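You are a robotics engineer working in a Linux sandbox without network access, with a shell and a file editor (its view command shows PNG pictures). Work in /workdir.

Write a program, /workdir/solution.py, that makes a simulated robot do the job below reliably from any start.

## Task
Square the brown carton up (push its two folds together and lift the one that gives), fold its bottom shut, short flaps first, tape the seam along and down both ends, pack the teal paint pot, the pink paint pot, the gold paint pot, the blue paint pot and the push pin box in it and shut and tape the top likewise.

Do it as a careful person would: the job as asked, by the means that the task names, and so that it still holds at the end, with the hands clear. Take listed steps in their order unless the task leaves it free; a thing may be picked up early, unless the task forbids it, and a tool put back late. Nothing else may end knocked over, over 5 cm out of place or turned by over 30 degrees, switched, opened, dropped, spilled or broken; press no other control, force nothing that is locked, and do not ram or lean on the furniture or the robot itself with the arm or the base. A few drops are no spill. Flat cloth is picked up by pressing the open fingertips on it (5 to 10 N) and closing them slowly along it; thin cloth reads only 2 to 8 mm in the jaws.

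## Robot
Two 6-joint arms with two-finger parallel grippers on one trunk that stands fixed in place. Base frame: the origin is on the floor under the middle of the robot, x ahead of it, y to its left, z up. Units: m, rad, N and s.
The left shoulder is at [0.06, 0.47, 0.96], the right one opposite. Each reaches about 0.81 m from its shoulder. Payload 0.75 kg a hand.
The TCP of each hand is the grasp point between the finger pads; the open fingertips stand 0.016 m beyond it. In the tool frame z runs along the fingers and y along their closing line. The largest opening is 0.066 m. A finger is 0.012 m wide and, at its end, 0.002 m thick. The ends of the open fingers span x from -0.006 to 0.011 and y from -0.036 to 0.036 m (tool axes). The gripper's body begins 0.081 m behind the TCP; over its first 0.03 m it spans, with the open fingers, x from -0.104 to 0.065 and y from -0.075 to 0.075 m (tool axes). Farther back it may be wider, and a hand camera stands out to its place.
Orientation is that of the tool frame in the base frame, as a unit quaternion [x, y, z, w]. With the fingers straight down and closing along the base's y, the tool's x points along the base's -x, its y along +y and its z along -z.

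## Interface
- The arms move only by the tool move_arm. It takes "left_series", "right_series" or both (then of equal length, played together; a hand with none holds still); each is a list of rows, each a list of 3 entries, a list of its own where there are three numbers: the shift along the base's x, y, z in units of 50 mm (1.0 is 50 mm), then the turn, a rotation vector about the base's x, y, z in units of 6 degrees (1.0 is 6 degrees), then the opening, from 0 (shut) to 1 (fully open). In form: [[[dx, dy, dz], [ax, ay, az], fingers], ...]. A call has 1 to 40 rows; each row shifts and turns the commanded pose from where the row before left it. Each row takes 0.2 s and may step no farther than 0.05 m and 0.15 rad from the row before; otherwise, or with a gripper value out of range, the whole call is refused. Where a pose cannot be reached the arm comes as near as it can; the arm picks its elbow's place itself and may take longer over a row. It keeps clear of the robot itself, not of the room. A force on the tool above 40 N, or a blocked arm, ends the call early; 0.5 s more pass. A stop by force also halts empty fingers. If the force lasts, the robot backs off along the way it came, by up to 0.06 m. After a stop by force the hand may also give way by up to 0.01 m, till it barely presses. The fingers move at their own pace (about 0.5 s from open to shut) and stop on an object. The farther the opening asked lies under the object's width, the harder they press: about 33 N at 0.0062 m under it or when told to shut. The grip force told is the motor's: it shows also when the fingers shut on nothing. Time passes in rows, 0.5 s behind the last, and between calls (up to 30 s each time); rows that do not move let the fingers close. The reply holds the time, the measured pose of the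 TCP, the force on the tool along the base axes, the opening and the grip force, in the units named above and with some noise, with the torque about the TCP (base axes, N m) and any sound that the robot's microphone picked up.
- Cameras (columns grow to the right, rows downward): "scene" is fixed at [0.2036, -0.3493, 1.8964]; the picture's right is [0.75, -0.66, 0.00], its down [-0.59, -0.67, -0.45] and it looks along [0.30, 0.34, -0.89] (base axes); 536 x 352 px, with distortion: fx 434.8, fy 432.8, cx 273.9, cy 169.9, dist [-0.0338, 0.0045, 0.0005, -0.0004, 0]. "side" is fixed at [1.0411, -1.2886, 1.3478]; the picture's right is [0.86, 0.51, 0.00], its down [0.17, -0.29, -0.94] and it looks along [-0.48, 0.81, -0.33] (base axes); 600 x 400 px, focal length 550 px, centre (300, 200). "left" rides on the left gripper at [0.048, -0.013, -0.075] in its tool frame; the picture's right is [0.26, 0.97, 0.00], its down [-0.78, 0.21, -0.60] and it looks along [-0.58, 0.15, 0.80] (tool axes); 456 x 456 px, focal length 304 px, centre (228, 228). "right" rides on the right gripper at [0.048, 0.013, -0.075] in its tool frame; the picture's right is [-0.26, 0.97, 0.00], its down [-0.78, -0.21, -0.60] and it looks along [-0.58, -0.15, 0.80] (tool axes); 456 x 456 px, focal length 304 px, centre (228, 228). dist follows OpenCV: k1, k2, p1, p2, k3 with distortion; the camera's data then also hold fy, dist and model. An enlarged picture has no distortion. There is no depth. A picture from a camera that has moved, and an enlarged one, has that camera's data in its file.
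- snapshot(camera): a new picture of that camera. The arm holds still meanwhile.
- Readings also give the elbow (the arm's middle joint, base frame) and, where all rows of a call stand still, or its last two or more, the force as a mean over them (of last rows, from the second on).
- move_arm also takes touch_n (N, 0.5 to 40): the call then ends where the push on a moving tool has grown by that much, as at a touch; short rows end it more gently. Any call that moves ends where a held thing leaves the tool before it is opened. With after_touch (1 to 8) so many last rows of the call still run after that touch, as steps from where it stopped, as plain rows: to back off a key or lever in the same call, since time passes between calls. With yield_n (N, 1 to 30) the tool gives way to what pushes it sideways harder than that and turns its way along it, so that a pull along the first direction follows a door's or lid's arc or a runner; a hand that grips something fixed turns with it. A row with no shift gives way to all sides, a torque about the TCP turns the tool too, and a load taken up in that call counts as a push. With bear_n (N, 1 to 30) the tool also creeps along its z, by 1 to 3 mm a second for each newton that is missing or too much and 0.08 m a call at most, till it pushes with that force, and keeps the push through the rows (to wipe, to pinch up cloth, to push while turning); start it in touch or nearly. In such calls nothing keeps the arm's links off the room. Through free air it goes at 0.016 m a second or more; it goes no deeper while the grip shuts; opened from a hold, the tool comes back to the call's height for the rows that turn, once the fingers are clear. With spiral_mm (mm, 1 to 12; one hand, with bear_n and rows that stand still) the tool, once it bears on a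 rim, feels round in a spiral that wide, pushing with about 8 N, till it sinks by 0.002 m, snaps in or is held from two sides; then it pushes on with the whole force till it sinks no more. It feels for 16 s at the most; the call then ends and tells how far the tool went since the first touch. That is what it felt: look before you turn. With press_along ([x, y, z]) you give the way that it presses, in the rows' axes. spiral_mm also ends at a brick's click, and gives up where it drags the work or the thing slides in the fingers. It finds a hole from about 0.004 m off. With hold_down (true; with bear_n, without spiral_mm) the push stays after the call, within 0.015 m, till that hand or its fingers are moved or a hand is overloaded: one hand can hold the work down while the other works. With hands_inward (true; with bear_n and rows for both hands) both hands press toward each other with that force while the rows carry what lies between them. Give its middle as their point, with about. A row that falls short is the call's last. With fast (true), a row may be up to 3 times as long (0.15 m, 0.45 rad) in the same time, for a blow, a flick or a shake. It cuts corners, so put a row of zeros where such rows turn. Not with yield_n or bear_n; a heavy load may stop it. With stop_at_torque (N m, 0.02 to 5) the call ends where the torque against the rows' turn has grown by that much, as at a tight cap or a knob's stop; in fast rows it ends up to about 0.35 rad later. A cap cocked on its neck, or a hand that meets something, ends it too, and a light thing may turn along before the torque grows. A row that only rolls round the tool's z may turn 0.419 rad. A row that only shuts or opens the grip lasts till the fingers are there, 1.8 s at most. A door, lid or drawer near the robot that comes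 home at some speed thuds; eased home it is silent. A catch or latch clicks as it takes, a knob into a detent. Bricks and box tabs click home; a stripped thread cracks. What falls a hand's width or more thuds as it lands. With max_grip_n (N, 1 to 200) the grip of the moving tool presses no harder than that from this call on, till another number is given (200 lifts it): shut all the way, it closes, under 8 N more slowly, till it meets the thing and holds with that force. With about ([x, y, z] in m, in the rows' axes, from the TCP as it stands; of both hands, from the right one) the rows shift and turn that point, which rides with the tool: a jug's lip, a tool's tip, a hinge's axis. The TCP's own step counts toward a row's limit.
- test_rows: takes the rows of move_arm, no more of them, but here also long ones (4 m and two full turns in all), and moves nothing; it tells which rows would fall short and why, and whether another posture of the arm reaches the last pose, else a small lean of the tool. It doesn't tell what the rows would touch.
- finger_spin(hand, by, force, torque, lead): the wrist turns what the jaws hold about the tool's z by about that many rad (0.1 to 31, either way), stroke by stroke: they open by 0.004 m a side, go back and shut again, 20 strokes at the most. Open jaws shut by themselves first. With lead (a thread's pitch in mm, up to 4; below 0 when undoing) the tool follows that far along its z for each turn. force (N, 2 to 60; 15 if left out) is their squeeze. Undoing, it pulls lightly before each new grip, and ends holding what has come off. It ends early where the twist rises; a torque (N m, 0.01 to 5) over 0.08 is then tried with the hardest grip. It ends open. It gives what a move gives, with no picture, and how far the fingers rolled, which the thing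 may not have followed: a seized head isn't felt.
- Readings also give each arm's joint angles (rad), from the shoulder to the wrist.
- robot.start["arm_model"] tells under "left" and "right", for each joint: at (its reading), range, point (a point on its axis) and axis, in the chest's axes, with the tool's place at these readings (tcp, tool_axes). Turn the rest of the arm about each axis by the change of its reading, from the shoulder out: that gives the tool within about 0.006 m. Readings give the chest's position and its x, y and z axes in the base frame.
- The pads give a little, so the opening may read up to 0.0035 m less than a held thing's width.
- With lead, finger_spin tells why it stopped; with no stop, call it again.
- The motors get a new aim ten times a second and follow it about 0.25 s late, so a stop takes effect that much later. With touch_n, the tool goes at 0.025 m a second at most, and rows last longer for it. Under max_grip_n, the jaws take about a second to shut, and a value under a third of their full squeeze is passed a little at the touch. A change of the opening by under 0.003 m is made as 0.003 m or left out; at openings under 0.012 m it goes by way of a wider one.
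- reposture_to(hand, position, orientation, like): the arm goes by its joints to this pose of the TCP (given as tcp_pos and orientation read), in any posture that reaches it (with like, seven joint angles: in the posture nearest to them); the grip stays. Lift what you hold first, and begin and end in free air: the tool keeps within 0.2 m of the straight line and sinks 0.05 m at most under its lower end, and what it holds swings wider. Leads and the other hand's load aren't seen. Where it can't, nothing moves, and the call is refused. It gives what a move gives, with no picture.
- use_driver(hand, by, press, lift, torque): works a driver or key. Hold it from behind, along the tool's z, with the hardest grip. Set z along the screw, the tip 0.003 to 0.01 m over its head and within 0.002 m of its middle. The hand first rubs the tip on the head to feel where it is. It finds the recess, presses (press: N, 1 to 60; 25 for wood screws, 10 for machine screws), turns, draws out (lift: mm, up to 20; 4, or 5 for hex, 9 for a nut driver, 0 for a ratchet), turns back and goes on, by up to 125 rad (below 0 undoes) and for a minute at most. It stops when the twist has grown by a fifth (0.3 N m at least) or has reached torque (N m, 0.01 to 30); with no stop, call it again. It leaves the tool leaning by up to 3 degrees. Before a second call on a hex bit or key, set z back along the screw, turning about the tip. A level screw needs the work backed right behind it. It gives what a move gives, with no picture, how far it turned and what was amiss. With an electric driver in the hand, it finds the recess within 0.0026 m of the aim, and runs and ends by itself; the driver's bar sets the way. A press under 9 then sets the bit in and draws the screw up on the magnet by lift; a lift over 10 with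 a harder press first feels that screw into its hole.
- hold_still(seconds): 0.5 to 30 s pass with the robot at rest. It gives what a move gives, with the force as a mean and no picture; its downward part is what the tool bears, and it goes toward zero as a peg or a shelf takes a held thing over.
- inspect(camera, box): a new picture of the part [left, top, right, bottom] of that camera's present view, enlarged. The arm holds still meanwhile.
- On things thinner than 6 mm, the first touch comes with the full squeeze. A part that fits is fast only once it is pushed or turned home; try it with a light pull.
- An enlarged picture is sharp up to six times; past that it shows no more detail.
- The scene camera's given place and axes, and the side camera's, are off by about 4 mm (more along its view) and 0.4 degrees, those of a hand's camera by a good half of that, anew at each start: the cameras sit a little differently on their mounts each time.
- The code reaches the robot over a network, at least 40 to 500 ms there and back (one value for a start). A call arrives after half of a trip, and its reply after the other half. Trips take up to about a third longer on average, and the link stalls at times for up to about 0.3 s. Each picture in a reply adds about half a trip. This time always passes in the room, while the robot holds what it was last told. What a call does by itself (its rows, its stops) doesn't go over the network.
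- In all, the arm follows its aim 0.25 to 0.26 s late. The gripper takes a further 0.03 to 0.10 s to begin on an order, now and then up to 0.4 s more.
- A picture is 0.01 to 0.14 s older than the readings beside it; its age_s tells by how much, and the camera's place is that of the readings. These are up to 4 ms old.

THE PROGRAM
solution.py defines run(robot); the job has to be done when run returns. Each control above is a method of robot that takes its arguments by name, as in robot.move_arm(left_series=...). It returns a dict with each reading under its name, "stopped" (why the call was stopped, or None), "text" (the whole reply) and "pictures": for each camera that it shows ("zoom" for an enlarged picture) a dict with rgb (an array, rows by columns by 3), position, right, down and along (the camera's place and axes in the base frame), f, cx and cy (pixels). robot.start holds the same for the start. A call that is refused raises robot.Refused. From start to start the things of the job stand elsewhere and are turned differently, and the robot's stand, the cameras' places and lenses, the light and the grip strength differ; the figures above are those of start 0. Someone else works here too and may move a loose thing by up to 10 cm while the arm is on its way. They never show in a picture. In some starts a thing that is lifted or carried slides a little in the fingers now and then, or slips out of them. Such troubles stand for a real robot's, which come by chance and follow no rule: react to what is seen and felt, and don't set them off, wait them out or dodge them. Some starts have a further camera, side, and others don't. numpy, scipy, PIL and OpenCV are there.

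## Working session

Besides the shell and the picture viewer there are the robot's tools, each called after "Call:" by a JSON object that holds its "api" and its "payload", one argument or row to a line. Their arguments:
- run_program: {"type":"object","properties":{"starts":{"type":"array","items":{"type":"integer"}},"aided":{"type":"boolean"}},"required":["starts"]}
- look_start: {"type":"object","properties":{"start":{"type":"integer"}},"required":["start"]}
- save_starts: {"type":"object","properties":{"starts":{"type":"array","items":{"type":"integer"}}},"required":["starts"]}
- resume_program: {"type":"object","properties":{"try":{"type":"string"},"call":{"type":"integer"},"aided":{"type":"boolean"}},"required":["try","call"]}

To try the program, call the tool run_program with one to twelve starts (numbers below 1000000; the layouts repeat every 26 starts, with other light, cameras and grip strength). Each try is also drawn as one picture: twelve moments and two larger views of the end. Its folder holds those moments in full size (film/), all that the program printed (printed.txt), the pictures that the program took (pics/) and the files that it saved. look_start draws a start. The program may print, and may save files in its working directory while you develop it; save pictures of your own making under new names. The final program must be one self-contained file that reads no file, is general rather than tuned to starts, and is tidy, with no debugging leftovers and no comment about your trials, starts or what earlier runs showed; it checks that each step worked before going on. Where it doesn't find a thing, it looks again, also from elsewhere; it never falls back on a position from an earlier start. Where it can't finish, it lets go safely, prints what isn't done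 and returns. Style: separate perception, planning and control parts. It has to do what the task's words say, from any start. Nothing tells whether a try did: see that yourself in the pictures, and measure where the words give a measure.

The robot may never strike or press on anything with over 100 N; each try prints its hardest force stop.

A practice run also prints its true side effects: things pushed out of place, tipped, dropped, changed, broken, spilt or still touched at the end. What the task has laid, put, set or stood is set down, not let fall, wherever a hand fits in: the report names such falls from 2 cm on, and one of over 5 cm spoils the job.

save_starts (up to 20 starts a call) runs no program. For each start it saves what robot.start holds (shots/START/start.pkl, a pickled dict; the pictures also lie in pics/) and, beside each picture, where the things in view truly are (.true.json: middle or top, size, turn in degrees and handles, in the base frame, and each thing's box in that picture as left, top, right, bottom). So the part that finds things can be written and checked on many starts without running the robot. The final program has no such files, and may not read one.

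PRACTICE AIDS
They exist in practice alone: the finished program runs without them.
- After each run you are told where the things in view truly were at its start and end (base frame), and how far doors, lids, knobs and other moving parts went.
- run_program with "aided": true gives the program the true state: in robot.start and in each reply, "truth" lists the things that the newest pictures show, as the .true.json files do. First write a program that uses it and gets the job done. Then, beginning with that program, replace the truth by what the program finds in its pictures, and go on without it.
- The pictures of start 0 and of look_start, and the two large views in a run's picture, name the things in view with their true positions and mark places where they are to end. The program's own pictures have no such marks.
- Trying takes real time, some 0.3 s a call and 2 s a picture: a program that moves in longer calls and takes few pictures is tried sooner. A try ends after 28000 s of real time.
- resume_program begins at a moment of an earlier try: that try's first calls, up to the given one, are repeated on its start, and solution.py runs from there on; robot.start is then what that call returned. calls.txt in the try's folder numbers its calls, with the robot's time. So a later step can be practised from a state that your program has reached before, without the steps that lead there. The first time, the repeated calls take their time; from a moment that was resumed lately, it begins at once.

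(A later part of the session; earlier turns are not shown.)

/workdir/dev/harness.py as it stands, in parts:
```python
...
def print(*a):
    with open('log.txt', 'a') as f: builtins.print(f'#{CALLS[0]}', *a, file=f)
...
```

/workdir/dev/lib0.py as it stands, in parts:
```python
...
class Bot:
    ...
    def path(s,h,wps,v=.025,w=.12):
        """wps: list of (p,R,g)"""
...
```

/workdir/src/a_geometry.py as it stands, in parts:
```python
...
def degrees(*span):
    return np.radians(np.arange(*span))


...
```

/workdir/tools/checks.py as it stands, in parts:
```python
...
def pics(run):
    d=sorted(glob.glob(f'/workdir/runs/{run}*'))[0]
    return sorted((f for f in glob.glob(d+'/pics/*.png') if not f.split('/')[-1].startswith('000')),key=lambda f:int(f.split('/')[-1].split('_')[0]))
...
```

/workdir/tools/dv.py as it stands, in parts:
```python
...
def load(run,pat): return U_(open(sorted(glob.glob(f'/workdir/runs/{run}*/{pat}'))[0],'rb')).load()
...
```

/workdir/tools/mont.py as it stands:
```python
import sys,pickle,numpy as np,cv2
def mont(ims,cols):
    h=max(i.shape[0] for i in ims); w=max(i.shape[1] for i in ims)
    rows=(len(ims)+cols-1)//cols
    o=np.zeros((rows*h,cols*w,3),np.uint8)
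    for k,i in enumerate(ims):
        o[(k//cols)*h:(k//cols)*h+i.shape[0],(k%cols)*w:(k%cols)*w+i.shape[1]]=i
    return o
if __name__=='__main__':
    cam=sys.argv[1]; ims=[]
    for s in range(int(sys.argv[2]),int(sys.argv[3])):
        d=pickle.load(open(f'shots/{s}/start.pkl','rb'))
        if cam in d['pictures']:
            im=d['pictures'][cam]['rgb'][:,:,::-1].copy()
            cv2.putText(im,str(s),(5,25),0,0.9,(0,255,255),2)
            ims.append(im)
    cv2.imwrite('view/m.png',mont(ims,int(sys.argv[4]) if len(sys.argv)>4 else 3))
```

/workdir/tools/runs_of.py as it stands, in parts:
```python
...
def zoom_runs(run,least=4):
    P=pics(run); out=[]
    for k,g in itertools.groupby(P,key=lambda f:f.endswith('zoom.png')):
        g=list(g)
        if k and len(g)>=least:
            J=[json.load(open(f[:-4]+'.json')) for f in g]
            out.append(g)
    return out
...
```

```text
truly, parts that move: brown carton back wall turns from 90 (shut) to 0 (open) degrees: 178 at the start, 45.1 to 178 on the way, 91.7 at the end; brown carton back top flap turns from 90 (shut) to 0 (open) degrees: 0 at the start, -38.6 to 90.3 on the way, 90.2 at the end; brown carton right bottom flap turns from 90 (shut) to 0 (open) degrees: -0 at the start, -1.2 to 136.7 on the way, 89.7 at the end; brown carton back bottom flap turns from 90 (shut) to 0 (open) degrees: 0 at the start, -12.3 to 90.3 on the way, 90 at the end; brown carton left bottom flap turns from 90 (shut) to 0 (open) degrees: 0 at the start, 0 to 137.1 on the way, 89.7 at the end; brown carton left wall turns from 90 (shut) to 0 (open) degrees: 2 at the start, 2 to 134.9 on the way, 88.3 at the end; brown carton front bottom flap turns from 90 (shut) to 0 (open) degrees: 0 at the start, -1.8 to 90.3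 on the way, 90 at the end; brown carton front top flap turns from 90 (shut) to 0 (open) degrees: 0 at the start, -50.8 to 90.3 on the way, 90.2 at the end
calibrated: 94% of 1008 edge points agree
done: finding the things
done: squaring the carton up
done: folding the bottom shut
done: taping the bottom
done: turning the carton over
trouble with packing the pink paint pot: the pink paint pot has been moved
done: packing
done: folding the top shut
done: taping the top
done: tidying up

start 212: the program ran to its end; ended at 1800 s after 987 calls; force stops 0; side effects: none; picture: runs/170_start212/film.png
truly, at the start (base frame, m): brown carton middle [0.463, 0.092, 0.742], turned -93.0 degrees; teal paint pot middle [0.59, 0.215, 0.76], turned -79.0 degrees; brown carton inside top [0.421, 0.095, 0.818], turned -93.0 degrees; pink paint pot middle [0.61, 0.322, 0.76], turned -102.0 degrees; gold paint pot middle [0.499, -0.312, 0.76], turned -84.0 degrees; blue paint pot middle [0.743, -0.344, 0.76], turned -105.0 degrees; push pin box middle [0.463, 0.29, 0.757], turned -90.0 degrees; brown carton back bottom flap middle [0.369, -0.053, 0.751], turned to 0.0 degrees (shut 90.0, open 0.0); brown carton right bottom flap middle [0.372, -0.083, 0.744], turned to -0.0 degrees (shut 90.0, open 0.0); brown carton left bottom flap middle [0.382, 0.127, 0.748], turned to 0.0 degrees (shut 90.0, open 0.0); brown carton front bottom flap middle [0.377, 0.097, 0.742], turned to 0.0 degrees (shut 90.0, open 0.0); brown carton back wall middle [0.455, -0.057, 0.751], turned to 178.0 degrees (shut 90.0, open 0.0); brown carton left wall middle [0.464, 0.123, 0.748], turned to 2.0 degrees (shut 90.0, open 0.0); brown carton back top flap middle [0.542,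 -0.062, 0.751], turned to 0.0 degrees (shut 90.0, open 0.0); brown carton left top flap middle [0.547, 0.118, 0.748], turned to 0.0 degrees (shut 90.0, open 0.0); brown carton front top flap middle [0.549, 0.088, 0.742], turned to 0.0 degrees (shut 90.0, open 0.0)
truly, at the end (base frame, m): brown carton middle [0.391, -0.124, 0.79], turned 150.0 degrees; teal paint pot middle [0.341, -0.048, 0.767], turned 27.0 degrees; brown carton inside top [0.429, -0.057, 0.748], turned 150.0 degrees; pink paint pot middle [0.479, -0.126, 0.767], turned 144.0 degrees; gold paint pot middle [0.513, -0.064, 0.767], turned -125.0 degrees; blue paint pot middle [0.373, 0.011, 0.767], turned -31.0 degrees; push pin box middle [0.421, -0.063, 0.764], turned -64.0 degrees; red tape gun middle [0.5, -0.489, 0.769], turned 14.0 degrees
truly, parts that move: brown carton back bottom flap turns from 90 (shut) to 0 (open) degrees: 0 at the start, -6.9 to 90.3 on the way, 90 at the end; brown carton right bottom flap turns from 90 (shut) to 0 (open) degrees: -0 at the start, -0.8 to 137.1 on the way, 89.7 at the end; brown carton left bottom flap turns from 90 (shut) to 0 (open) degrees: 0 at the start, -0.5 to 137.2 on the way, 89.7 at the end; brown carton front bottom flap turns from 90 (shut) to 0 (open) degrees: 0 at the start, -1.6 to 90.3 on the way, 90 at the end; brown carton back wall turns from 90 (shut) to 0 (open) degrees: 178 at the start, 45 to 178 on the way, 92 at the end; brown carton left wall turns from 90 (shut) to 0 (open) degrees: 2 at the start, 2 to 135 on the way, 88 at the end; brown carton back top flap turns from 90 (shut) to 0 (open) degrees: 0 at the start, -41.9 to 90.3 on the way, 90.2 at the end; brown carton left top flap turns from 90 (shut) to 0 (open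) degrees: 0 at the start, -1.3 to 130.2 on the way, 89.9 at the end
calibrated: 96% of 998 edge points agree
done: finding the things
done: squaring the carton up
done: folding the bottom shut
done: taping the bottom
done: turning the carton over
done: packing
done: folding the top shut
done: taping the top
done: tidying up

start 213: the program ran to its end; ended at 1815 s after 1030 calls; force stops 0; side effects: none; picture: runs/170_start213/film.png
truly, at the start (base frame, m): brown carton middle [0.475, 0.01, 0.742], turned -105.0 degrees; teal paint pot middle [0.556, 0.215, 0.76], turned -73.0 degrees; brown carton inside top [0.434, 0.021, 0.818], turned -105.0 degrees; pink paint pot middle [0.674, 0.346, 0.76], turned -45.0 degrees; gold paint pot middle [0.657, -0.217, 0.76], turned -73.0 degrees; blue paint pot middle [0.7, -0.296, 0.76], turned -94.0 degrees; push pin box middle [0.381, 0.287, 0.757], turned -58.0 degrees; brown carton back bottom flap middle [0.352, -0.111, 0.751], turned to 0.0 degrees (shut 90.0, open 0.0); brown carton right bottom flap middle [0.348, -0.142, 0.744], turned to -0.0 degrees (shut 90.0, open 0.0); brown carton back wall middle [0.435, -0.134, 0.751], turned to 178.0 degrees (shut 90.0, open 0.0); brown carton front bottom flap middle [0.392, 0.033, 0.742], turned to 0.0 degrees (shut 90.0, open 0.0); brown carton left bottom flap middle [0.404, 0.061, 0.748], turned to 0.0 degrees (shut 90.0, open 0.0); brown carton back top flap middle [0.518, -0.157, 0.751], turned to 0.0 degrees (shut 90.0, open 0.0); brown carton left wall middle [0.483, 0.039, 0.748], turned to 2.0 degrees (shut 90.0, open 0.0); brown carton front top flap middle [0.558, -0.013, 0.742], turned to 0.0 degrees (shut 90.0, open 0.0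); brown carton left top flap middle [0.563, 0.017, 0.748], turned to 0.0 degrees (shut 90.0, open 0.0)
truly, at the end (base frame, m): brown carton middle [0.39, -0.124, 0.79], turned 150.0 degrees; teal paint pot middle [0.476, -0.126, 0.767], turned 112.0 degrees; brown carton inside top [0.428, -0.057, 0.748], turned 150.0 degrees; pink paint pot middle [0.34, -0.05, 0.767], turned 166.0 degrees; gold paint pot middle [0.512, -0.064, 0.767], turned -60.0 degrees; blue paint pot middle [0.373, 0.012, 0.767], turned -21.0 degrees; push pin box middle [0.42, -0.063, 0.764], turned 19.0 degrees; red tape gun middle [0.555, -0.436, 0.769], turned 19.0 degrees
truly, parts that move: brown carton back bottom flap turns from 90 (shut) to 0 (open) degrees: 0 at the start, -8.5 to 90.3 on the way, 90 at the end; brown carton right bottom flap turns from 90 (shut) to 0 (open) degrees: -0 at the start, -0.6 to 136.7 on the way, 89.7 at the end; brown carton back wall turns from 90 (shut) to 0 (open) degrees: 178 at the start, 45 to 178 on the way, 91.5 at the end; brown carton front bottom flap turns from 90 (shut) to 0 (open) degrees: 0 at the start, -1.6 to 90.3 on the way, 90 at the end; brown carton left bottom flap turns from 90 (shut) to 0 (open) degrees: 0 at the start, 0 to 137.7 on the way, 89.7 at the end; brown carton back top flap turns from 90 (shut) to 0 (open) degrees: 0 at the start, -47.2 to 90.3 on the way, 90.3 at the end; brown carton left wall turns from 90 (shut) to 0 (open) degrees: 2 at the start, 2 to 135 on the way, 88.5 at the end; brown carton front top flap turns from 90 (shut) to 0 (open) degrees: 0 at the start, -40.7 to 90.3 on the way, 90.2 at the end
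calibrated: 97% of 1102 edge points agree
done: finding the things
trouble with setting the push pin box aside: the push pin box is not in the left hand
done: squaring the carton up
done: folding the bottom shut
done: taping the bottom
done: turning the carton over
trouble with packing the gold paint pot: stopped in row 4 (right hand): the held thing left the tool; the commanded pose is now the measured one
trouble with packing the gold paint pot: stopped in row 4 (right hand): the held thing left the tool; the commanded pose is now the measured one
done: packing
done: folding the top shut
done: taping the top
done: tidying up

start 214: the program ran to its end; ended at 1757 s after 1036 calls; force stops 0; side effects: none; picture: runs/170_start214/film.png
truly, at the start (base frame, m): brown carton middle [0.481, -0.009, 0.742], turned -92.0 degrees; teal paint pot middle [0.594, 0.271, 0.76], turned -104.0 degrees; brown carton inside top [0.439, -0.007, 0.818], turned -92.0 degrees; pink paint pot middle [0.601, 0.401, 0.76], turned -66.0 degrees; gold paint pot middle [0.676, -0.211, 0.76], turned -90.0 degrees; blue paint pot middle [0.732, -0.319, 0.76], turned -137.0 degrees; push pin box middle [0.409, 0.262, 0.757], turned -84.0 degrees; brown carton left bottom flap middle [0.4, 0.025, 0.748], turned to 0.0 degrees (shut 90.0, open 0.0); brown carton front bottom flap middle [0.395, -0.005, 0.742], turned to 0.0 degrees (shut 90.0, open 0.0); brown carton left wall middle [0.482, 0.021, 0.748], turned to 2.0 degrees (shut 90.0, open 0.0); brown carton left top flap middle [0.565, 0.018, 0.748], turned to 0.0 degrees (shut 90.0, open 0.0); brown carton front top flap middle [0.567, -0.012, 0.742], turned to 0.0 degrees (shut 90.0, open 0.0); red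 tape gun middle [0.499, -0.398, 0.769], turned 0.0 degrees; brown carton back bottom flap middle [0.389, -0.155, 0.751], turned to 0.0 degrees (shut 90.0, open 0.0); brown carton back wall middle [0.475, -0.159, 0.751], turned to 178.0 degrees (shut 90.0, open 0.0)
truly, at the end (base frame, m): brown carton middle [0.386, -0.118, 0.79], turned 149.0 degrees; teal paint pot middle [0.345, -0.04, 0.767], turned 56.0 degrees; brown carton inside top [0.426, -0.052, 0.748], turned 149.0 degrees; pink paint pot middle [0.477, -0.118, 0.767], turned 174.0 degrees; gold paint pot middle [0.378, 0.026, 0.767], turned -47.0 degrees; blue paint pot middle [0.512, -0.058, 0.767], turned -124.0 degrees; push pin box middle [0.419, -0.054, 0.764], turned 17.0 degrees; red tape gun middle [0.495, -0.405, 0.769], turned -15.0 degrees
truly, parts that move: brown carton left bottom flap turns from 90 (shut) to 0 (open) degrees: 0 at the start, -0.5 to 138 on the way, 89.7 at the end; brown carton front bottom flap turns from 90 (shut) to 0 (open) degrees: 0 at the start, -2.5 to 90.3 on the way, 90 at the end; brown carton left wall turns from 90 (shut) to 0 (open) degrees: 2 at the start, 2 to 134.9 on the way, 88.4 at the end; brown carton left top flap turns from 90 (shut) to 0 (open) degrees: 0 at the start, -1.4 to 125.1 on the way, 90 at the end; brown carton front top flap turns from 90 (shut) to 0 (open) degrees: 0 at the start, -47.6 to 90.3 on the way, 90.1 at the end; brown carton back bottom flap turns from 90 (shut) to 0 (open) degrees: 0 at the start, -9 to 90.3 on the way, 90 at the end; brown carton back wall turns from 90 (shut) to 0 (open) degrees: 178 at the start, 45.1 to 178 on the way, 91.6 at the end; brown carton back top flap turns from 90 (shut) to 0 (open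) degrees: 0 at the start, -38.7 to 90.3 on the way, 90.3 at the end
calibrated: 98% of 1073 edge points agree
done: finding the things
trouble with setting the push pin box aside: the push pin box has been moved
done: squaring the carton up
done: folding the bottom shut
done: taping the bottom
done: turning the carton over
done: packing
done: folding the top shut
done: taping the top
done: tidying up

start 215: the program ran to its end; ended at 1740 s after 1063 calls; force stops 0; side effects: none; picture: runs/170_start215/film.png
truly, at the start (base frame, m): teal paint pot middle [0.653, 0.152, 0.76], turned -71.0 degrees; brown carton inside top [0.325, 0.04, 0.818], turned -65.0 degrees; pink paint pot middle [0.523, 0.237, 0.76], turned -78.0 degrees; gold paint pot middle [0.421, -0.302, 0.76], turned -77.0 degrees; blue paint pot middle [0.449, -0.403, 0.76], turned -111.0 degrees; push pin box middle [0.353, 0.25, 0.757], turned -105.0 degrees; brown carton right bottom flap middle [0.365, -0.14, 0.744], turned to -0.0 degrees (shut 90.0, open 0.0); brown carton back bottom flap middle [0.349, -0.114, 0.751], turned to 0.0 degrees (shut 90.0, open 0.0); brown carton right wall middle [0.44, -0.105, 0.744], turned to 2.0 degrees (shut 90.0, open 0.0); brown carton back wall middle [0.427, -0.078, 0.751], turned to 178.0 degrees (shut 90.0, open 0.0); brown carton back top flap middle [0.505, -0.041, 0.751], turned to 0.0 degrees (shut 90.0, open 0.0); brown carton front bottom flap middle [0.285, 0.021, 0.742], turned to 0.0 degrees (shut 90.0, open 0.0); brown carton left bottom flap middle [0.275, 0.05, 0.748], turned to 0.0 degrees (shut 90.0, open 0.0); brown carton left wall middle [0.35, 0.085, 0.748], turned to 2.0 degrees (shut 90.0, open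 0.0); brown carton front top flap middle [0.441, 0.095, 0.742], turned to 0.0 degrees (shut 90.0, open 0.0); carton leaflet middle [0.733, -0.174, 0.873], turned -89.0 degrees
truly, at the end (base frame, m): brown carton middle [0.406, -0.115, 0.79], turned 153.0 degrees; teal paint pot middle [0.352, -0.046, 0.767], turned 104.0 degrees; brown carton inside top [0.44, -0.046, 0.748], turned 153.0 degrees; pink paint pot middle [0.496, -0.107, 0.767], turned -177.0 degrees; gold paint pot middle [0.382, 0.022, 0.767], turned -93.0 degrees; blue paint pot middle [0.524, -0.047, 0.767], turned 33.0 degrees; push pin box middle [0.432, -0.052, 0.764], turned -61.0 degrees; red tape gun middle [0.435, -0.522, 0.769], turned 3.0 degrees
truly, parts that move: brown carton right bottom flap turns from 90 (shut) to 0 (open) degrees: -0 at the start, -0.1 to 136.2 on the way, 89.7 at the end; brown carton back bottom flap turns from 90 (shut) to 0 (open) degrees: 0 at the start, -11.7 to 90.3 on the way, 90 at the end; brown carton right wall turns from 90 (shut) to 0 (open) degrees: 2 at the start, 2 to 133.5 on the way, 88 at the end; brown carton back wall turns from 90 (shut) to 0 (open) degrees: 178 at the start, 46.5 to 178 on the way, 92 at the end; brown carton back top flap turns from 90 (shut) to 0 (open) degrees: 0 at the start, -40.6 to 90.3 on the way, 90.3 at the end; brown carton front bottom flap turns from 90 (shut) to 0 (open) degrees: 0 at the start, -3.3 to 90.3 on the way, 90 at the end; brown carton left bottom flap turns from 90 (shut) to 0 (open) degrees: 0 at the start, -0.5 to 136.9 on the way, 89.7 at the end; brown carton left wall turns from 90 (shut) to 0 (open) degrees: 2 at the start, 2 to 133.5 on the way, 88 at the end
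calibrated: 98% of 1032 edge points agree
done: finding the things
done: squaring the carton up
done: folding the bottom shut
done: taping the bottom
done: turning the carton over
done: packing
done: folding the top shut
done: taping the top
done: tidying up

start 216: the program ran to its end; ended at 1854 s after 995 calls; force stops 0; side effects: none; picture: runs/170_start216/film.png
truly, at the start (base frame, m): brown carton middle [0.332, 0.063, 0.742], turned -77.0 degrees; teal paint pot middle [0.48, 0.229, 0.76], turned -52.0 degrees; brown carton inside top [0.291, 0.054, 0.818], turned -77.0 degrees; pink paint pot middle [0.498, 0.382, 0.76], turned -85.0 degrees; gold paint pot middle [0.692, -0.212, 0.76], turned -76.0 degrees; blue paint pot middle [0.683, -0.313, 0.76], turned -72.0 degrees; push pin box middle [0.267, 0.233, 0.757], turned -80.0 degrees; brown carton left top flap middle [0.405, 0.111, 0.748], turned to 0.0 degrees (shut 90.0, open 0.0); brown carton front top flap middle [0.416, 0.083, 0.742], turned to 0.0 degrees (shut 90.0, open 0.0); carton leaflet middle [0.724, 0.112, 0.873], turned -93.0 degrees; brown carton left wall middle [0.325, 0.093, 0.748], turned to 2.0 degrees (shut 90.0, open 0.0); red tape gun middle [0.381, -0.377, 0.769], turned 8.0 degrees; brown carton left bottom flap middle [0.245, 0.074, 0.748], turned to 0.0 degrees (shut 90.0, open 0.0); brown carton front bottom flap middle [0.248, 0.044, 0.742], turned to 0.0 degrees (shut 90.0, open 0.0); brown carton back top flap middle [0.45, -0.063, 0.751], turned to 0.0 degrees (shut 90.0, open 0.0)
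truly, at the end (base frame, m): brown carton middle [0.383, -0.125, 0.79], turned 148.0 degrees; teal paint pot middle [0.338, -0.048, 0.767], turned 106.0 degrees; brown carton inside top [0.425, -0.061, 0.748], turned 148.0 degrees; pink paint pot middle [0.467, -0.131, 0.767], turned 134.0 degrees; gold paint pot middle [0.508, -0.072, 0.767], turned -76.0 degrees; blue paint pot middle [0.376, 0.016, 0.767], turned -3.0 degrees; push pin box middle [0.415, -0.064, 0.764], turned 15.0 degrees; red tape gun middle [0.385, -0.369, 0.769], turned 25.0 degrees
truly, parts that move: brown carton left top flap turns from 90 (shut) to 0 (open) degrees: 0 at the start, -1.3 to 126.5 on the way, 90 at the end; brown carton front top flap turns from 90 (shut) to 0 (open) degrees: 0 at the start, -47.6 to 90.3 on the way, 90.2 at the end; brown carton left wall turns from 90 (shut) to 0 (open) degrees: 2 at the start, 2 to 134.2 on the way, 88.7 at the end; brown carton left bottom flap turns from 90 (shut) to 0 (open) degrees: 0 at the start, -0.5 to 137.5 on the way, 89.7 at the end; brown carton front bottom flap turns from 90 (shut) to 0 (open) degrees: 0 at the start, -2.4 to 90.3 on the way, 90 at the end; brown carton back top flap turns from 90 (shut) to 0 (open) degrees: 0 at the start, -46.1 to 90.3 on the way, 90.3 at the end; brown carton back wall turns from 90 (shut) to 0 (open) degrees: 178 at the start, 45.8 to 178 on the way, 91.3 at the end; brown carton back bottom flap turns from 90 (shut) to 0 (open) degrees: 0 at the start, -11.8 to 90.3 on the way, 90 at the end
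calibrated: 88% of 945 edge points agree
done: finding the things
done: squaring the carton up
done: folding the bottom shut
done: taping the bottom
done: turning the carton over
done: packing
done: folding the top shut
done: taping the top
done: tidying up

start 217: the program ran to its end; ended at 1845 s after 998 calls; force stops 0; side effects: none; picture: runs/170_start217/film.png
truly, at the start (base frame, m): teal paint pot middle [0.545, 0.219, 0.76], turned -93.0 degrees; brown carton inside top [0.383, -0.017, 0.818], turned -77.0 degrees; pink paint pot middle [0.543, 0.321, 0.76], turned -101.0 degrees; gold paint pot middle [0.512, -0.285, 0.76], turned -104.0 degrees; blue paint pot middle [0.664, -0.3, 0.76], turned -113.0 degrees; push pin box middle [0.404, 0.224, 0.757], turned -107.0 degrees; brown carton back bottom flap middle [0.373, -0.173, 0.751], turned to 0.0 degrees (shut 90.0, open 0.0); brown carton right bottom flap middle [0.383, -0.202, 0.744], turned to -0.0 degrees (shut 90.0, open 0.0); brown carton back wall middle [0.457, -0.154, 0.751], turned to 178.0 degrees (shut 90.0, open 0.0); brown carton front bottom flap middle [0.34, -0.027, 0.742], turned to 0.0 degrees (shut 90.0, open 0.0); brown carton left bottom flap middle [0.337, 0.003, 0.748], turned to 0.0 degrees (shut 90.0, open 0.0); brown carton right wall middle [0.464, -0.184, 0.744], turned to 2.0 degrees (shut 90.0, open 0.0); brown carton left wall middle [0.418, 0.021, 0.748], turned to 2.0 degrees (shut 90.0, open 0.0); brown carton back top flap middle [0.541, -0.135, 0.751], turned to 0.0 degrees (shut 90.0, open 0.0); brown carton front top flap middle [0.509, 0.011, 0.742], turned to 0.0 degrees (shut 90.0, open 0.0); brown carton left top flap middle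 [0.498, 0.039, 0.748], turned to 0.0 degrees (shut 90.0, open 0.0)
truly, at the end (base frame, m): brown carton middle [0.386, -0.122, 0.79], turned 148.0 degrees; teal paint pot middle [0.34, -0.046, 0.767], turned 0.0 degrees; brown carton inside top [0.426, -0.057, 0.748], turned 148.0 degrees; pink paint pot middle [0.473, -0.13, 0.767], turned 148.0 degrees; gold paint pot middle [0.51, -0.069, 0.767], turned 5.0 degrees; blue paint pot middle [0.375, 0.015, 0.767], turned -62.0 degrees; push pin box middle [0.417, -0.065, 0.764], turned -164.0 degrees; red tape gun middle [0.469, -0.464, 0.769], turned 17.0 degrees
truly, parts that move: brown carton back bottom flap turns from 90 (shut) to 0 (open) degrees: 0 at the start, -10.7 to 90.3 on the way, 90 at the end; brown carton right bottom flap turns from 90 (shut) to 0 (open) degrees: -0 at the start, -0 to 138.2 on the way, 89.7 at the end; brown carton back wall turns from 90 (shut) to 0 (open) degrees: 178 at the start, 45 to 178 on the way, 91.1 at the end; brown carton front bottom flap turns from 90 (shut) to 0 (open) degrees: 0 at the start, -2.3 to 90.3 on the way, 90 at the end; brown carton left bottom flap turns from 90 (shut) to 0 (open) degrees: 0 at the start, -0.1 to 137.1 on the way, 89.7 at the end; brown carton right wall turns from 90 (shut) to 0 (open) degrees: 2 at the start, 2 to 135 on the way, 88.9 at the end; brown carton left wall turns from 90 (shut) to 0 (open) degrees: 2 at the start, 2 to 135 on the way, 88.9 at the end; brown carton back top flap turns from 90 (shut) to 0 (open) degrees: 0 at the start, -40.9 to 90.3 on the way, 90.3 at the end
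calibrated: 97% of 1121 edge points agree
done: finding the things
done: squaring the carton up
done: folding the bottom shut
done: taping the bottom
done: turning the carton over
done: packing
done: folding the top shut
done: taping the top
done: tidying up

start 220: the program ran to its end; ended at 1634 s after 977 calls; force stops 0; side effects: none; picture: runs/170_start220/film.png
truly, at the start (base frame, m): brown carton middle [0.426, 0.006, 0.742], turned -86.0 degrees; teal paint pot middle [0.507, 0.253, 0.76], turned -64.0 degrees; brown carton inside top [0.384, 0.003, 0.818], turned -86.0 degrees; pink paint pot middle [0.592, 0.363, 0.76], turned -87.0 degrees; gold paint pot middle [0.694, -0.236, 0.76], turned -105.0 degrees; blue paint pot middle [0.654, -0.324, 0.76], turned -105.0 degrees; push pin box middle [0.383, 0.262, 0.757], turned -58.0 degrees; brown carton left bottom flap middle [0.341, 0.03, 0.748], turned to 0.0 degrees (shut 90.0, open 0.0); brown carton left wall middle [0.424, 0.037, 0.748], turned to 2.0 degrees (shut 90.0, open 0.0); brown carton left top flap middle [0.506, 0.043, 0.748], turned to 0.0 degrees (shut 90.0, open 0.0); brown carton front bottom flap middle [0.34, 0.0, 0.742], turned to 0.0 degrees (shut 90.0, open 0.0); brown carton front top flap middle [0.512, 0.013, 0.742], turned to 0.0 degrees (shut 90.0, open 0.0); red tape gun middle [0.438, -0.404, 0.769], turned 6.0 degrees
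truly, at the end (base frame, m): brown carton middle [0.388, -0.122, 0.79], turned 150.0 degrees; teal paint pot middle [0.336, -0.051, 0.767], turned 48.0 degrees; brown carton inside top [0.426, -0.055, 0.748], turned 150.0 degrees; pink paint pot middle [0.473, -0.126, 0.767], turned 154.0 degrees; gold paint pot middle [0.511, -0.061, 0.767], turned -104.0 degrees; blue paint pot middle [0.373, 0.017, 0.767], turned -47.0 degrees; push pin box middle [0.418, -0.062, 0.764], turned 18.0 degrees; red tape gun middle [0.444, -0.415, 0.769], turned 23.0 degrees
truly, parts that move: brown carton left bottom flap turns from 90 (shut) to 0 (open) degrees: 0 at the start, -0.1 to 137.3 on the way, 89.7 at the end; brown carton left wall turns from 90 (shut) to 0 (open) degrees: 2 at the start, 2 to 135 on the way, 88.4 at the end; brown carton left top flap turns from 90 (shut) to 0 (open) degrees: 0 at the start, -1.3 to 126.9 on the way, 89.9 at the end; brown carton front bottom flap turns from 90 (shut) to 0 (open) degrees: 0 at the start, -2.3 to 90.3 on the way, 90 at the end; brown carton front top flap turns from 90 (shut) to 0 (open) degrees: 0 at the start, -48.3 to 90.3 on the way, 90.2 at the end; brown carton back bottom flap turns from 90 (shut) to 0 (open) degrees: 0 at the start, -5.9 to 90.3 on the way, 90 at the end; brown carton back wall turns from 90 (shut) to 0 (open) degrees: 178 at the start, 45 to 178 on the way, 91.6 at the end; brown carton back top flap turns from 90 (shut) to 0 (open) degrees: 0 at the start, -41.5 to 90.3 on the way, 90.2 at the end
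calibrated: 99% of 1052 edge points agree
done: finding the things
done: squaring the carton up
done: folding the bottom shut
done: taping the bottom
done: turning the carton over
done: packing
done: folding the top shut
done: taping the top
done: tidying up

start 221: the program ran to its end; ended at 1830 s after 1022 calls; force stops 0; side effects: none; picture: runs/170_start221/film.png
truly, at the start (base frame, m): teal paint pot middle [0.644, 0.103, 0.76], turned -89.0 degrees; brown carton inside top [0.352, 0.031, 0.818], turned -73.0 degrees; pink paint pot middle [0.609, 0.233, 0.76], turned -109.0 degrees; gold paint pot middle [0.463, -0.327, 0.76], turned -107.0 degrees; blue paint pot middle [0.576, -0.433, 0.76], turned -83.0 degrees; push pin box middle [0.421, 0.256, 0.757], turned -63.0 degrees; brown carton back bottom flap middle [0.355, -0.126, 0.751], turned to 0.0 degrees (shut 90.0, open 0.0); brown carton right bottom flap middle [0.367, -0.153, 0.744], turned to -0.0 degrees (shut 90.0, open 0.0); brown carton back wall middle [0.437, -0.1, 0.751], turned to 178.0 degrees (shut 90.0, open 0.0); brown carton right wall middle [0.446, -0.129, 0.744], turned to 2.0 degrees (shut 90.0, open 0.0); brown carton right top flap middle [0.525, -0.104, 0.744], turned to -0.0 degrees (shut 90.0, open 0.0); brown carton back top flap middle [0.519, -0.074, 0.751], turned to 0.0 degrees (shut 90.0, open 0.0); brown carton front bottom flap middle [0.31, 0.018, 0.742], turned to 0.0 degrees (shut 90.0, open 0.0); brown carton left bottom flap middle [0.304, 0.047, 0.748], turned to 0.0 degrees (shut 90.0, open 0.0); brown carton left wall middle [0.383, 0.072, 0.748], turned to 2.0 degrees (shut 90.0, open 0.0); brown carton front top flap middle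 [0.474, 0.069, 0.742], turned to 0.0 degrees (shut 90.0, open 0.0)
truly, at the end (base frame, m): brown carton middle [0.378, -0.124, 0.79], turned 150.0 degrees; teal paint pot middle [0.332, -0.048, 0.767], turned -43.0 degrees; brown carton inside top [0.417, -0.058, 0.748], turned 150.0 degrees; pink paint pot middle [0.468, -0.121, 0.767], turned 126.0 degrees; gold paint pot middle [0.5, -0.069, 0.767], turned -149.0 degrees; blue paint pot middle [0.365, 0.013, 0.767], turned -21.0 degrees; push pin box middle [0.408, -0.064, 0.764], turned 17.0 degrees; red tape gun middle [0.382, -0.488, 0.769], turned 9.0 degrees
truly, parts that move: brown carton back bottom flap turns from 90 (shut) to 0 (open) degrees: 0 at the start, -11.2 to 90.3 on the way, 90 at the end; brown carton right bottom flap turns from 90 (shut) to 0 (open) degrees: -0 at the start, -0.4 to 136.5 on the way, 89.7 at the end; brown carton back wall turns from 90 (shut) to 0 (open) degrees: 178 at the start, 45 to 178 on the way, 90.8 at the end; brown carton right wall turns from 90 (shut) to 0 (open) degrees: 2 at the start, 2 to 135 on the way, 89.2 at the end; brown carton right top flap turns from 90 (shut) to 0 (open) degrees: -0 at the start, -0.3 to 127.6 on the way, 90 at the end; brown carton back top flap turns from 90 (shut) to 0 (open) degrees: 0 at the start, -50.2 to 90.3 on the way, 90.3 at the end; brown carton front bottom flap turns from 90 (shut) to 0 (open) degrees: 0 at the start, -2.7 to 90.3 on the way, 90 at the end; brown carton left bottom flap turns from 90 (shut) to 0 (open) degrees: 0 at the start, -0.5 to 136.9 on the way, 89.7 at the end
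calibrated: 96% of 1070 edge points agree
done: finding the things
done: squaring the carton up
done: folding the bottom shut
done: taping the bottom
done: turning the carton over
done: packing
done: folding the top shut
done: taping the top
done: tidying up
```

```bash
cd /workdir && cat tools/ends.py && cat tools/checks.py && python3 tools/ends.py 170 && ls runs/170_start208 runs/170_start208/film
```

```text
"""ends.py RUN: for each start the last left (near end) and right (far end) check pictures"""
import sys,os; sys.path.insert(0,'/workdir/tools')
from checks import *
ims=[]
for run in sorted(r for r in os.listdir('/workdir/runs') if r.startswith(sys.argv[1]+'_')):
    P=pics(run)
    for cam in ('left','right'):
        for f in [f for f in P if f.endswith(cam+'.png')][::-1]:
            J=json.load(open(f[:-4]+'.json')); 
            if J['along'][2]>-.85: break
        im=cv2.imread(f); R=np.array([J['right'],J['down'],J['along']]); up=R@(0,0,1.)
        a=np.degrees(np.arctan2(up[0],-up[1])); c=(R@(np.array([.422,-.055,.80])-J['position'])); c=np.array([J['cx'],J['cy']])+J['f']*c[:2]/c[2]
        M=cv2.getRotationMatrix2D(tuple(c),a,.85); M[:,2]+=(130,95)-c
        im=cv2.warpAffine(im,M,(260,250)); im=np.clip(im*(150/np.percentile(im,90)),0,255).astype('uint8')
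        cv2.putText(im,run.split('start')[1]+(' near' if cam=='left' else ' far'),(3,14),0,.5,(0,255,255),1); ims.append(im)
cv2.imwrite('/workdir/view/m.png',mont(ims,6))
"""checks.py RUN...: the pictures of the tape checks (a zoom followed by hand pictures, with the hands empty)"""
import sys,glob,json,cv2,numpy as np
sys.path.insert(0,'/workdir/tools')
from mont import mont
def pics(run):
    d=sorted(glob.glob(f'/workdir/runs/{run}*'))[0]
    return sorted((f for f in glob.glob(d+'/pics/*.png') if not f.split('/')[-1].startswith('000')),key=lambda f:int(f.split('/')[-1].split('_')[0]))
if __name__=='__main__':
    P=pics(sys.argv[1]); a,b=int(sys.argv[2]),int(sys.argv[3]); ims=[]
    for f in P[a:b or None]:
        im=cv2.resize(cv2.imread(f),(300,300),interpolation=cv2.INTER_AREA); cv2.putText(im,f.split('/')[-1][:-4],(3,14),0,.5,(0,255,255),1); ims.append(im)
    cv2.imwrite('/workdir/view/m.png',mont(ims,5))
runs/170_start208:
calls.txt
film
film.png
pics
printed.txt
solution.py

runs/170_start208/film:
00_0s.png
01_72s.png
02_140s.png
03_232s.png
04_368s.png
05_579s.png
06_939s.png
07_1162s.png
08_1431s.png
09_1764s.png
10_2171s.png
11_2608s.png
```

View /workdir/view/m.png

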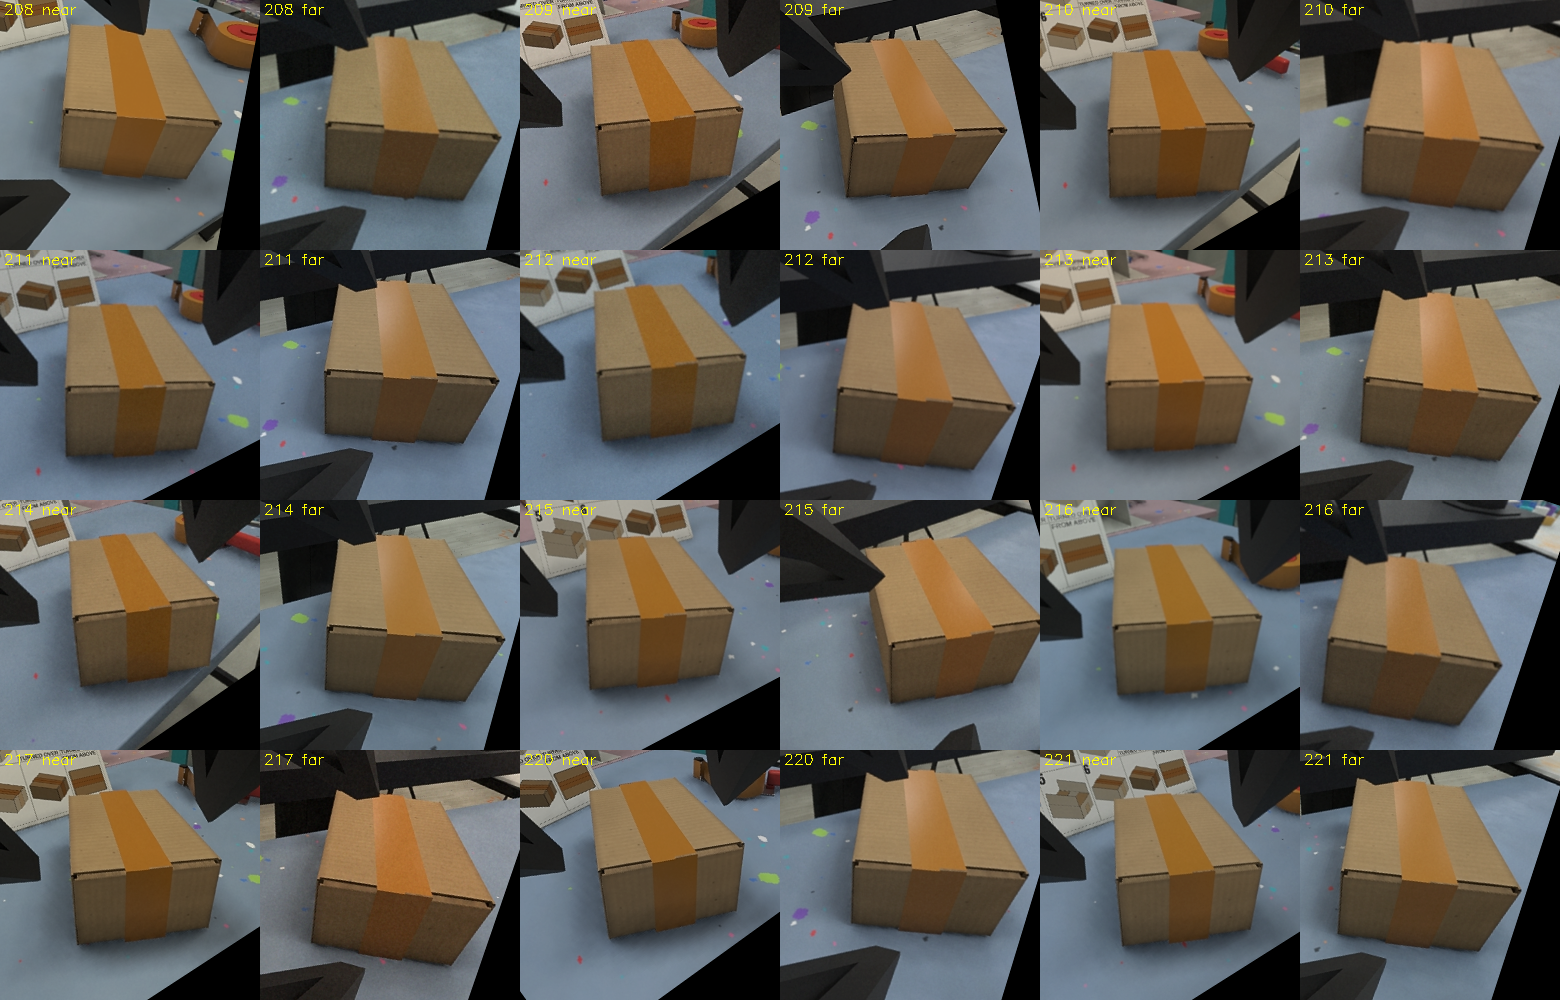

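View /workdir/runs/170_start208/film.png

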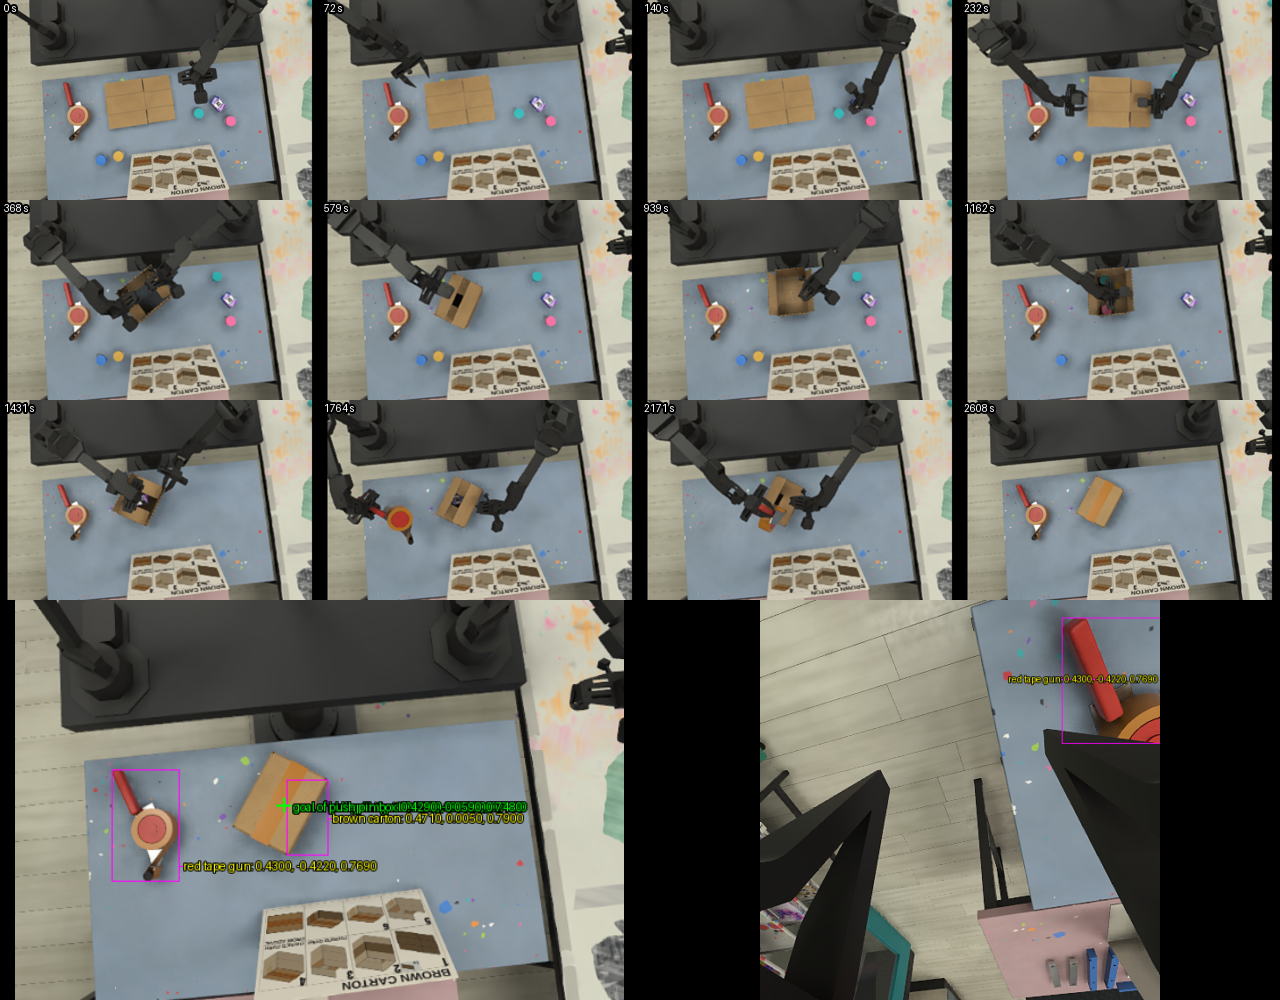

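```bash
cd /workdir && cat > tools/tapechecks.py <<'EOF'
"""tapechecks.py RUN...: all slanted hand pictures with an empty hand that look at the carton's ends"""
import sys,os; sys.path.insert(0,'/workdir/tools')
from checks import *
ims=[]
for run in sys.argv[1:]:
    P=pics(run)
    for i,f in enumerate(P):
        cam=f.split('_')[-1][:-4]
        if cam not in('left','right') or not P[i-1].endswith('zoom.png') and not P[i-2].endswith('zoom.png') and not P[i-3].endswith('zoom.png'): continue
        J=json.load(open(f[:-4]+'.json')); al=np.array(J['along']); p=np.array(J['position'])
        d=np.array([.422,-.055,.80])-p; h=np.array([np.cos(np.radians(-32)),np.sin(np.radians(-32)),0])
        s=(d@h)/np.linalg.norm(d)*(1 if cam=='left' else -1)
        if not(0.72<s<0.95 and 0.3<np.linalg.norm(d)<0.45 and abs(d@np.cross(h,(0,0,1)))<.13): continue
        im=cv2.imread(f); R=np.array([J['right'],J['down'],J['along']]); up=R@(0,0,1.)
        a=np.degrees(np.arctan2(up[0],-up[1])); c=(R@d); c=np.array([J['cx'],J['cy']])+J['f']*c[:2]/c[2]
        M=cv2.getRotationMatrix2D(tuple(c),a,.85); M[:,2]+=(110,85)-c
        im=cv2.warpAffine(im,M,(220,210)); im=np.clip(im*(150/np.percentile(im,90)),0,255).astype('uint8')
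        cv2.putText(im,run[-3:]+' '+f.split('/')[-1][:-4],(3,14),0,.5,(0,255,255),1); ims.append(im)
print(len(ims)); cv2.imwrite('/workdir/view/m.png',mont(ims,7))
EOF
python3 tools/tapechecks.py 170_start208 170_start210; ls runs/170_start208/pics | wc -l; cat runs/170_start213/printed.txt
```

```text
23
948
calibrated: 97% of 1102 edge points agree
done: finding the things
trouble with setting the push pin box aside: the push pin box is not in the left hand
done: squaring the carton up
done: folding the bottom shut
done: taping the bottom
done: turning the carton over
trouble with packing the gold paint pot: stopped in row 4 (right hand): the held thing left the tool; the commanded pose is now the measured one
trouble with packing the gold paint pot: stopped in row 4 (right hand): the held thing left the tool; the commanded pose is now the measured one
done: packing
done: folding the top shut
done: taping the top
done: tidying up/workdir/tools/tapechecks.py:17: RuntimeWarning: divide by zero encountered in scalar divide
  im=cv2.warpAffine(im,M,(220,210)); im=np.clip(im*(150/np.percentile(im,90)),0,255).astype('uint8')
/workdir/tools/tapechecks.py:17: RuntimeWarning: invalid value encountered in multiply
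  im=cv2.warpAffine(im,M,(220,210)); im=np.clip(im*(150/np.percentile(im,90)),0,255).astype('uint8')
/workdir/tools/tapechecks.py:17: RuntimeWarning: invalid value encountered in cast
  im=cv2.warpAffine(im,M,(220,210)); im=np.clip(im*(150/np.percentile(im,90)),0,255).astype('uint8')
```

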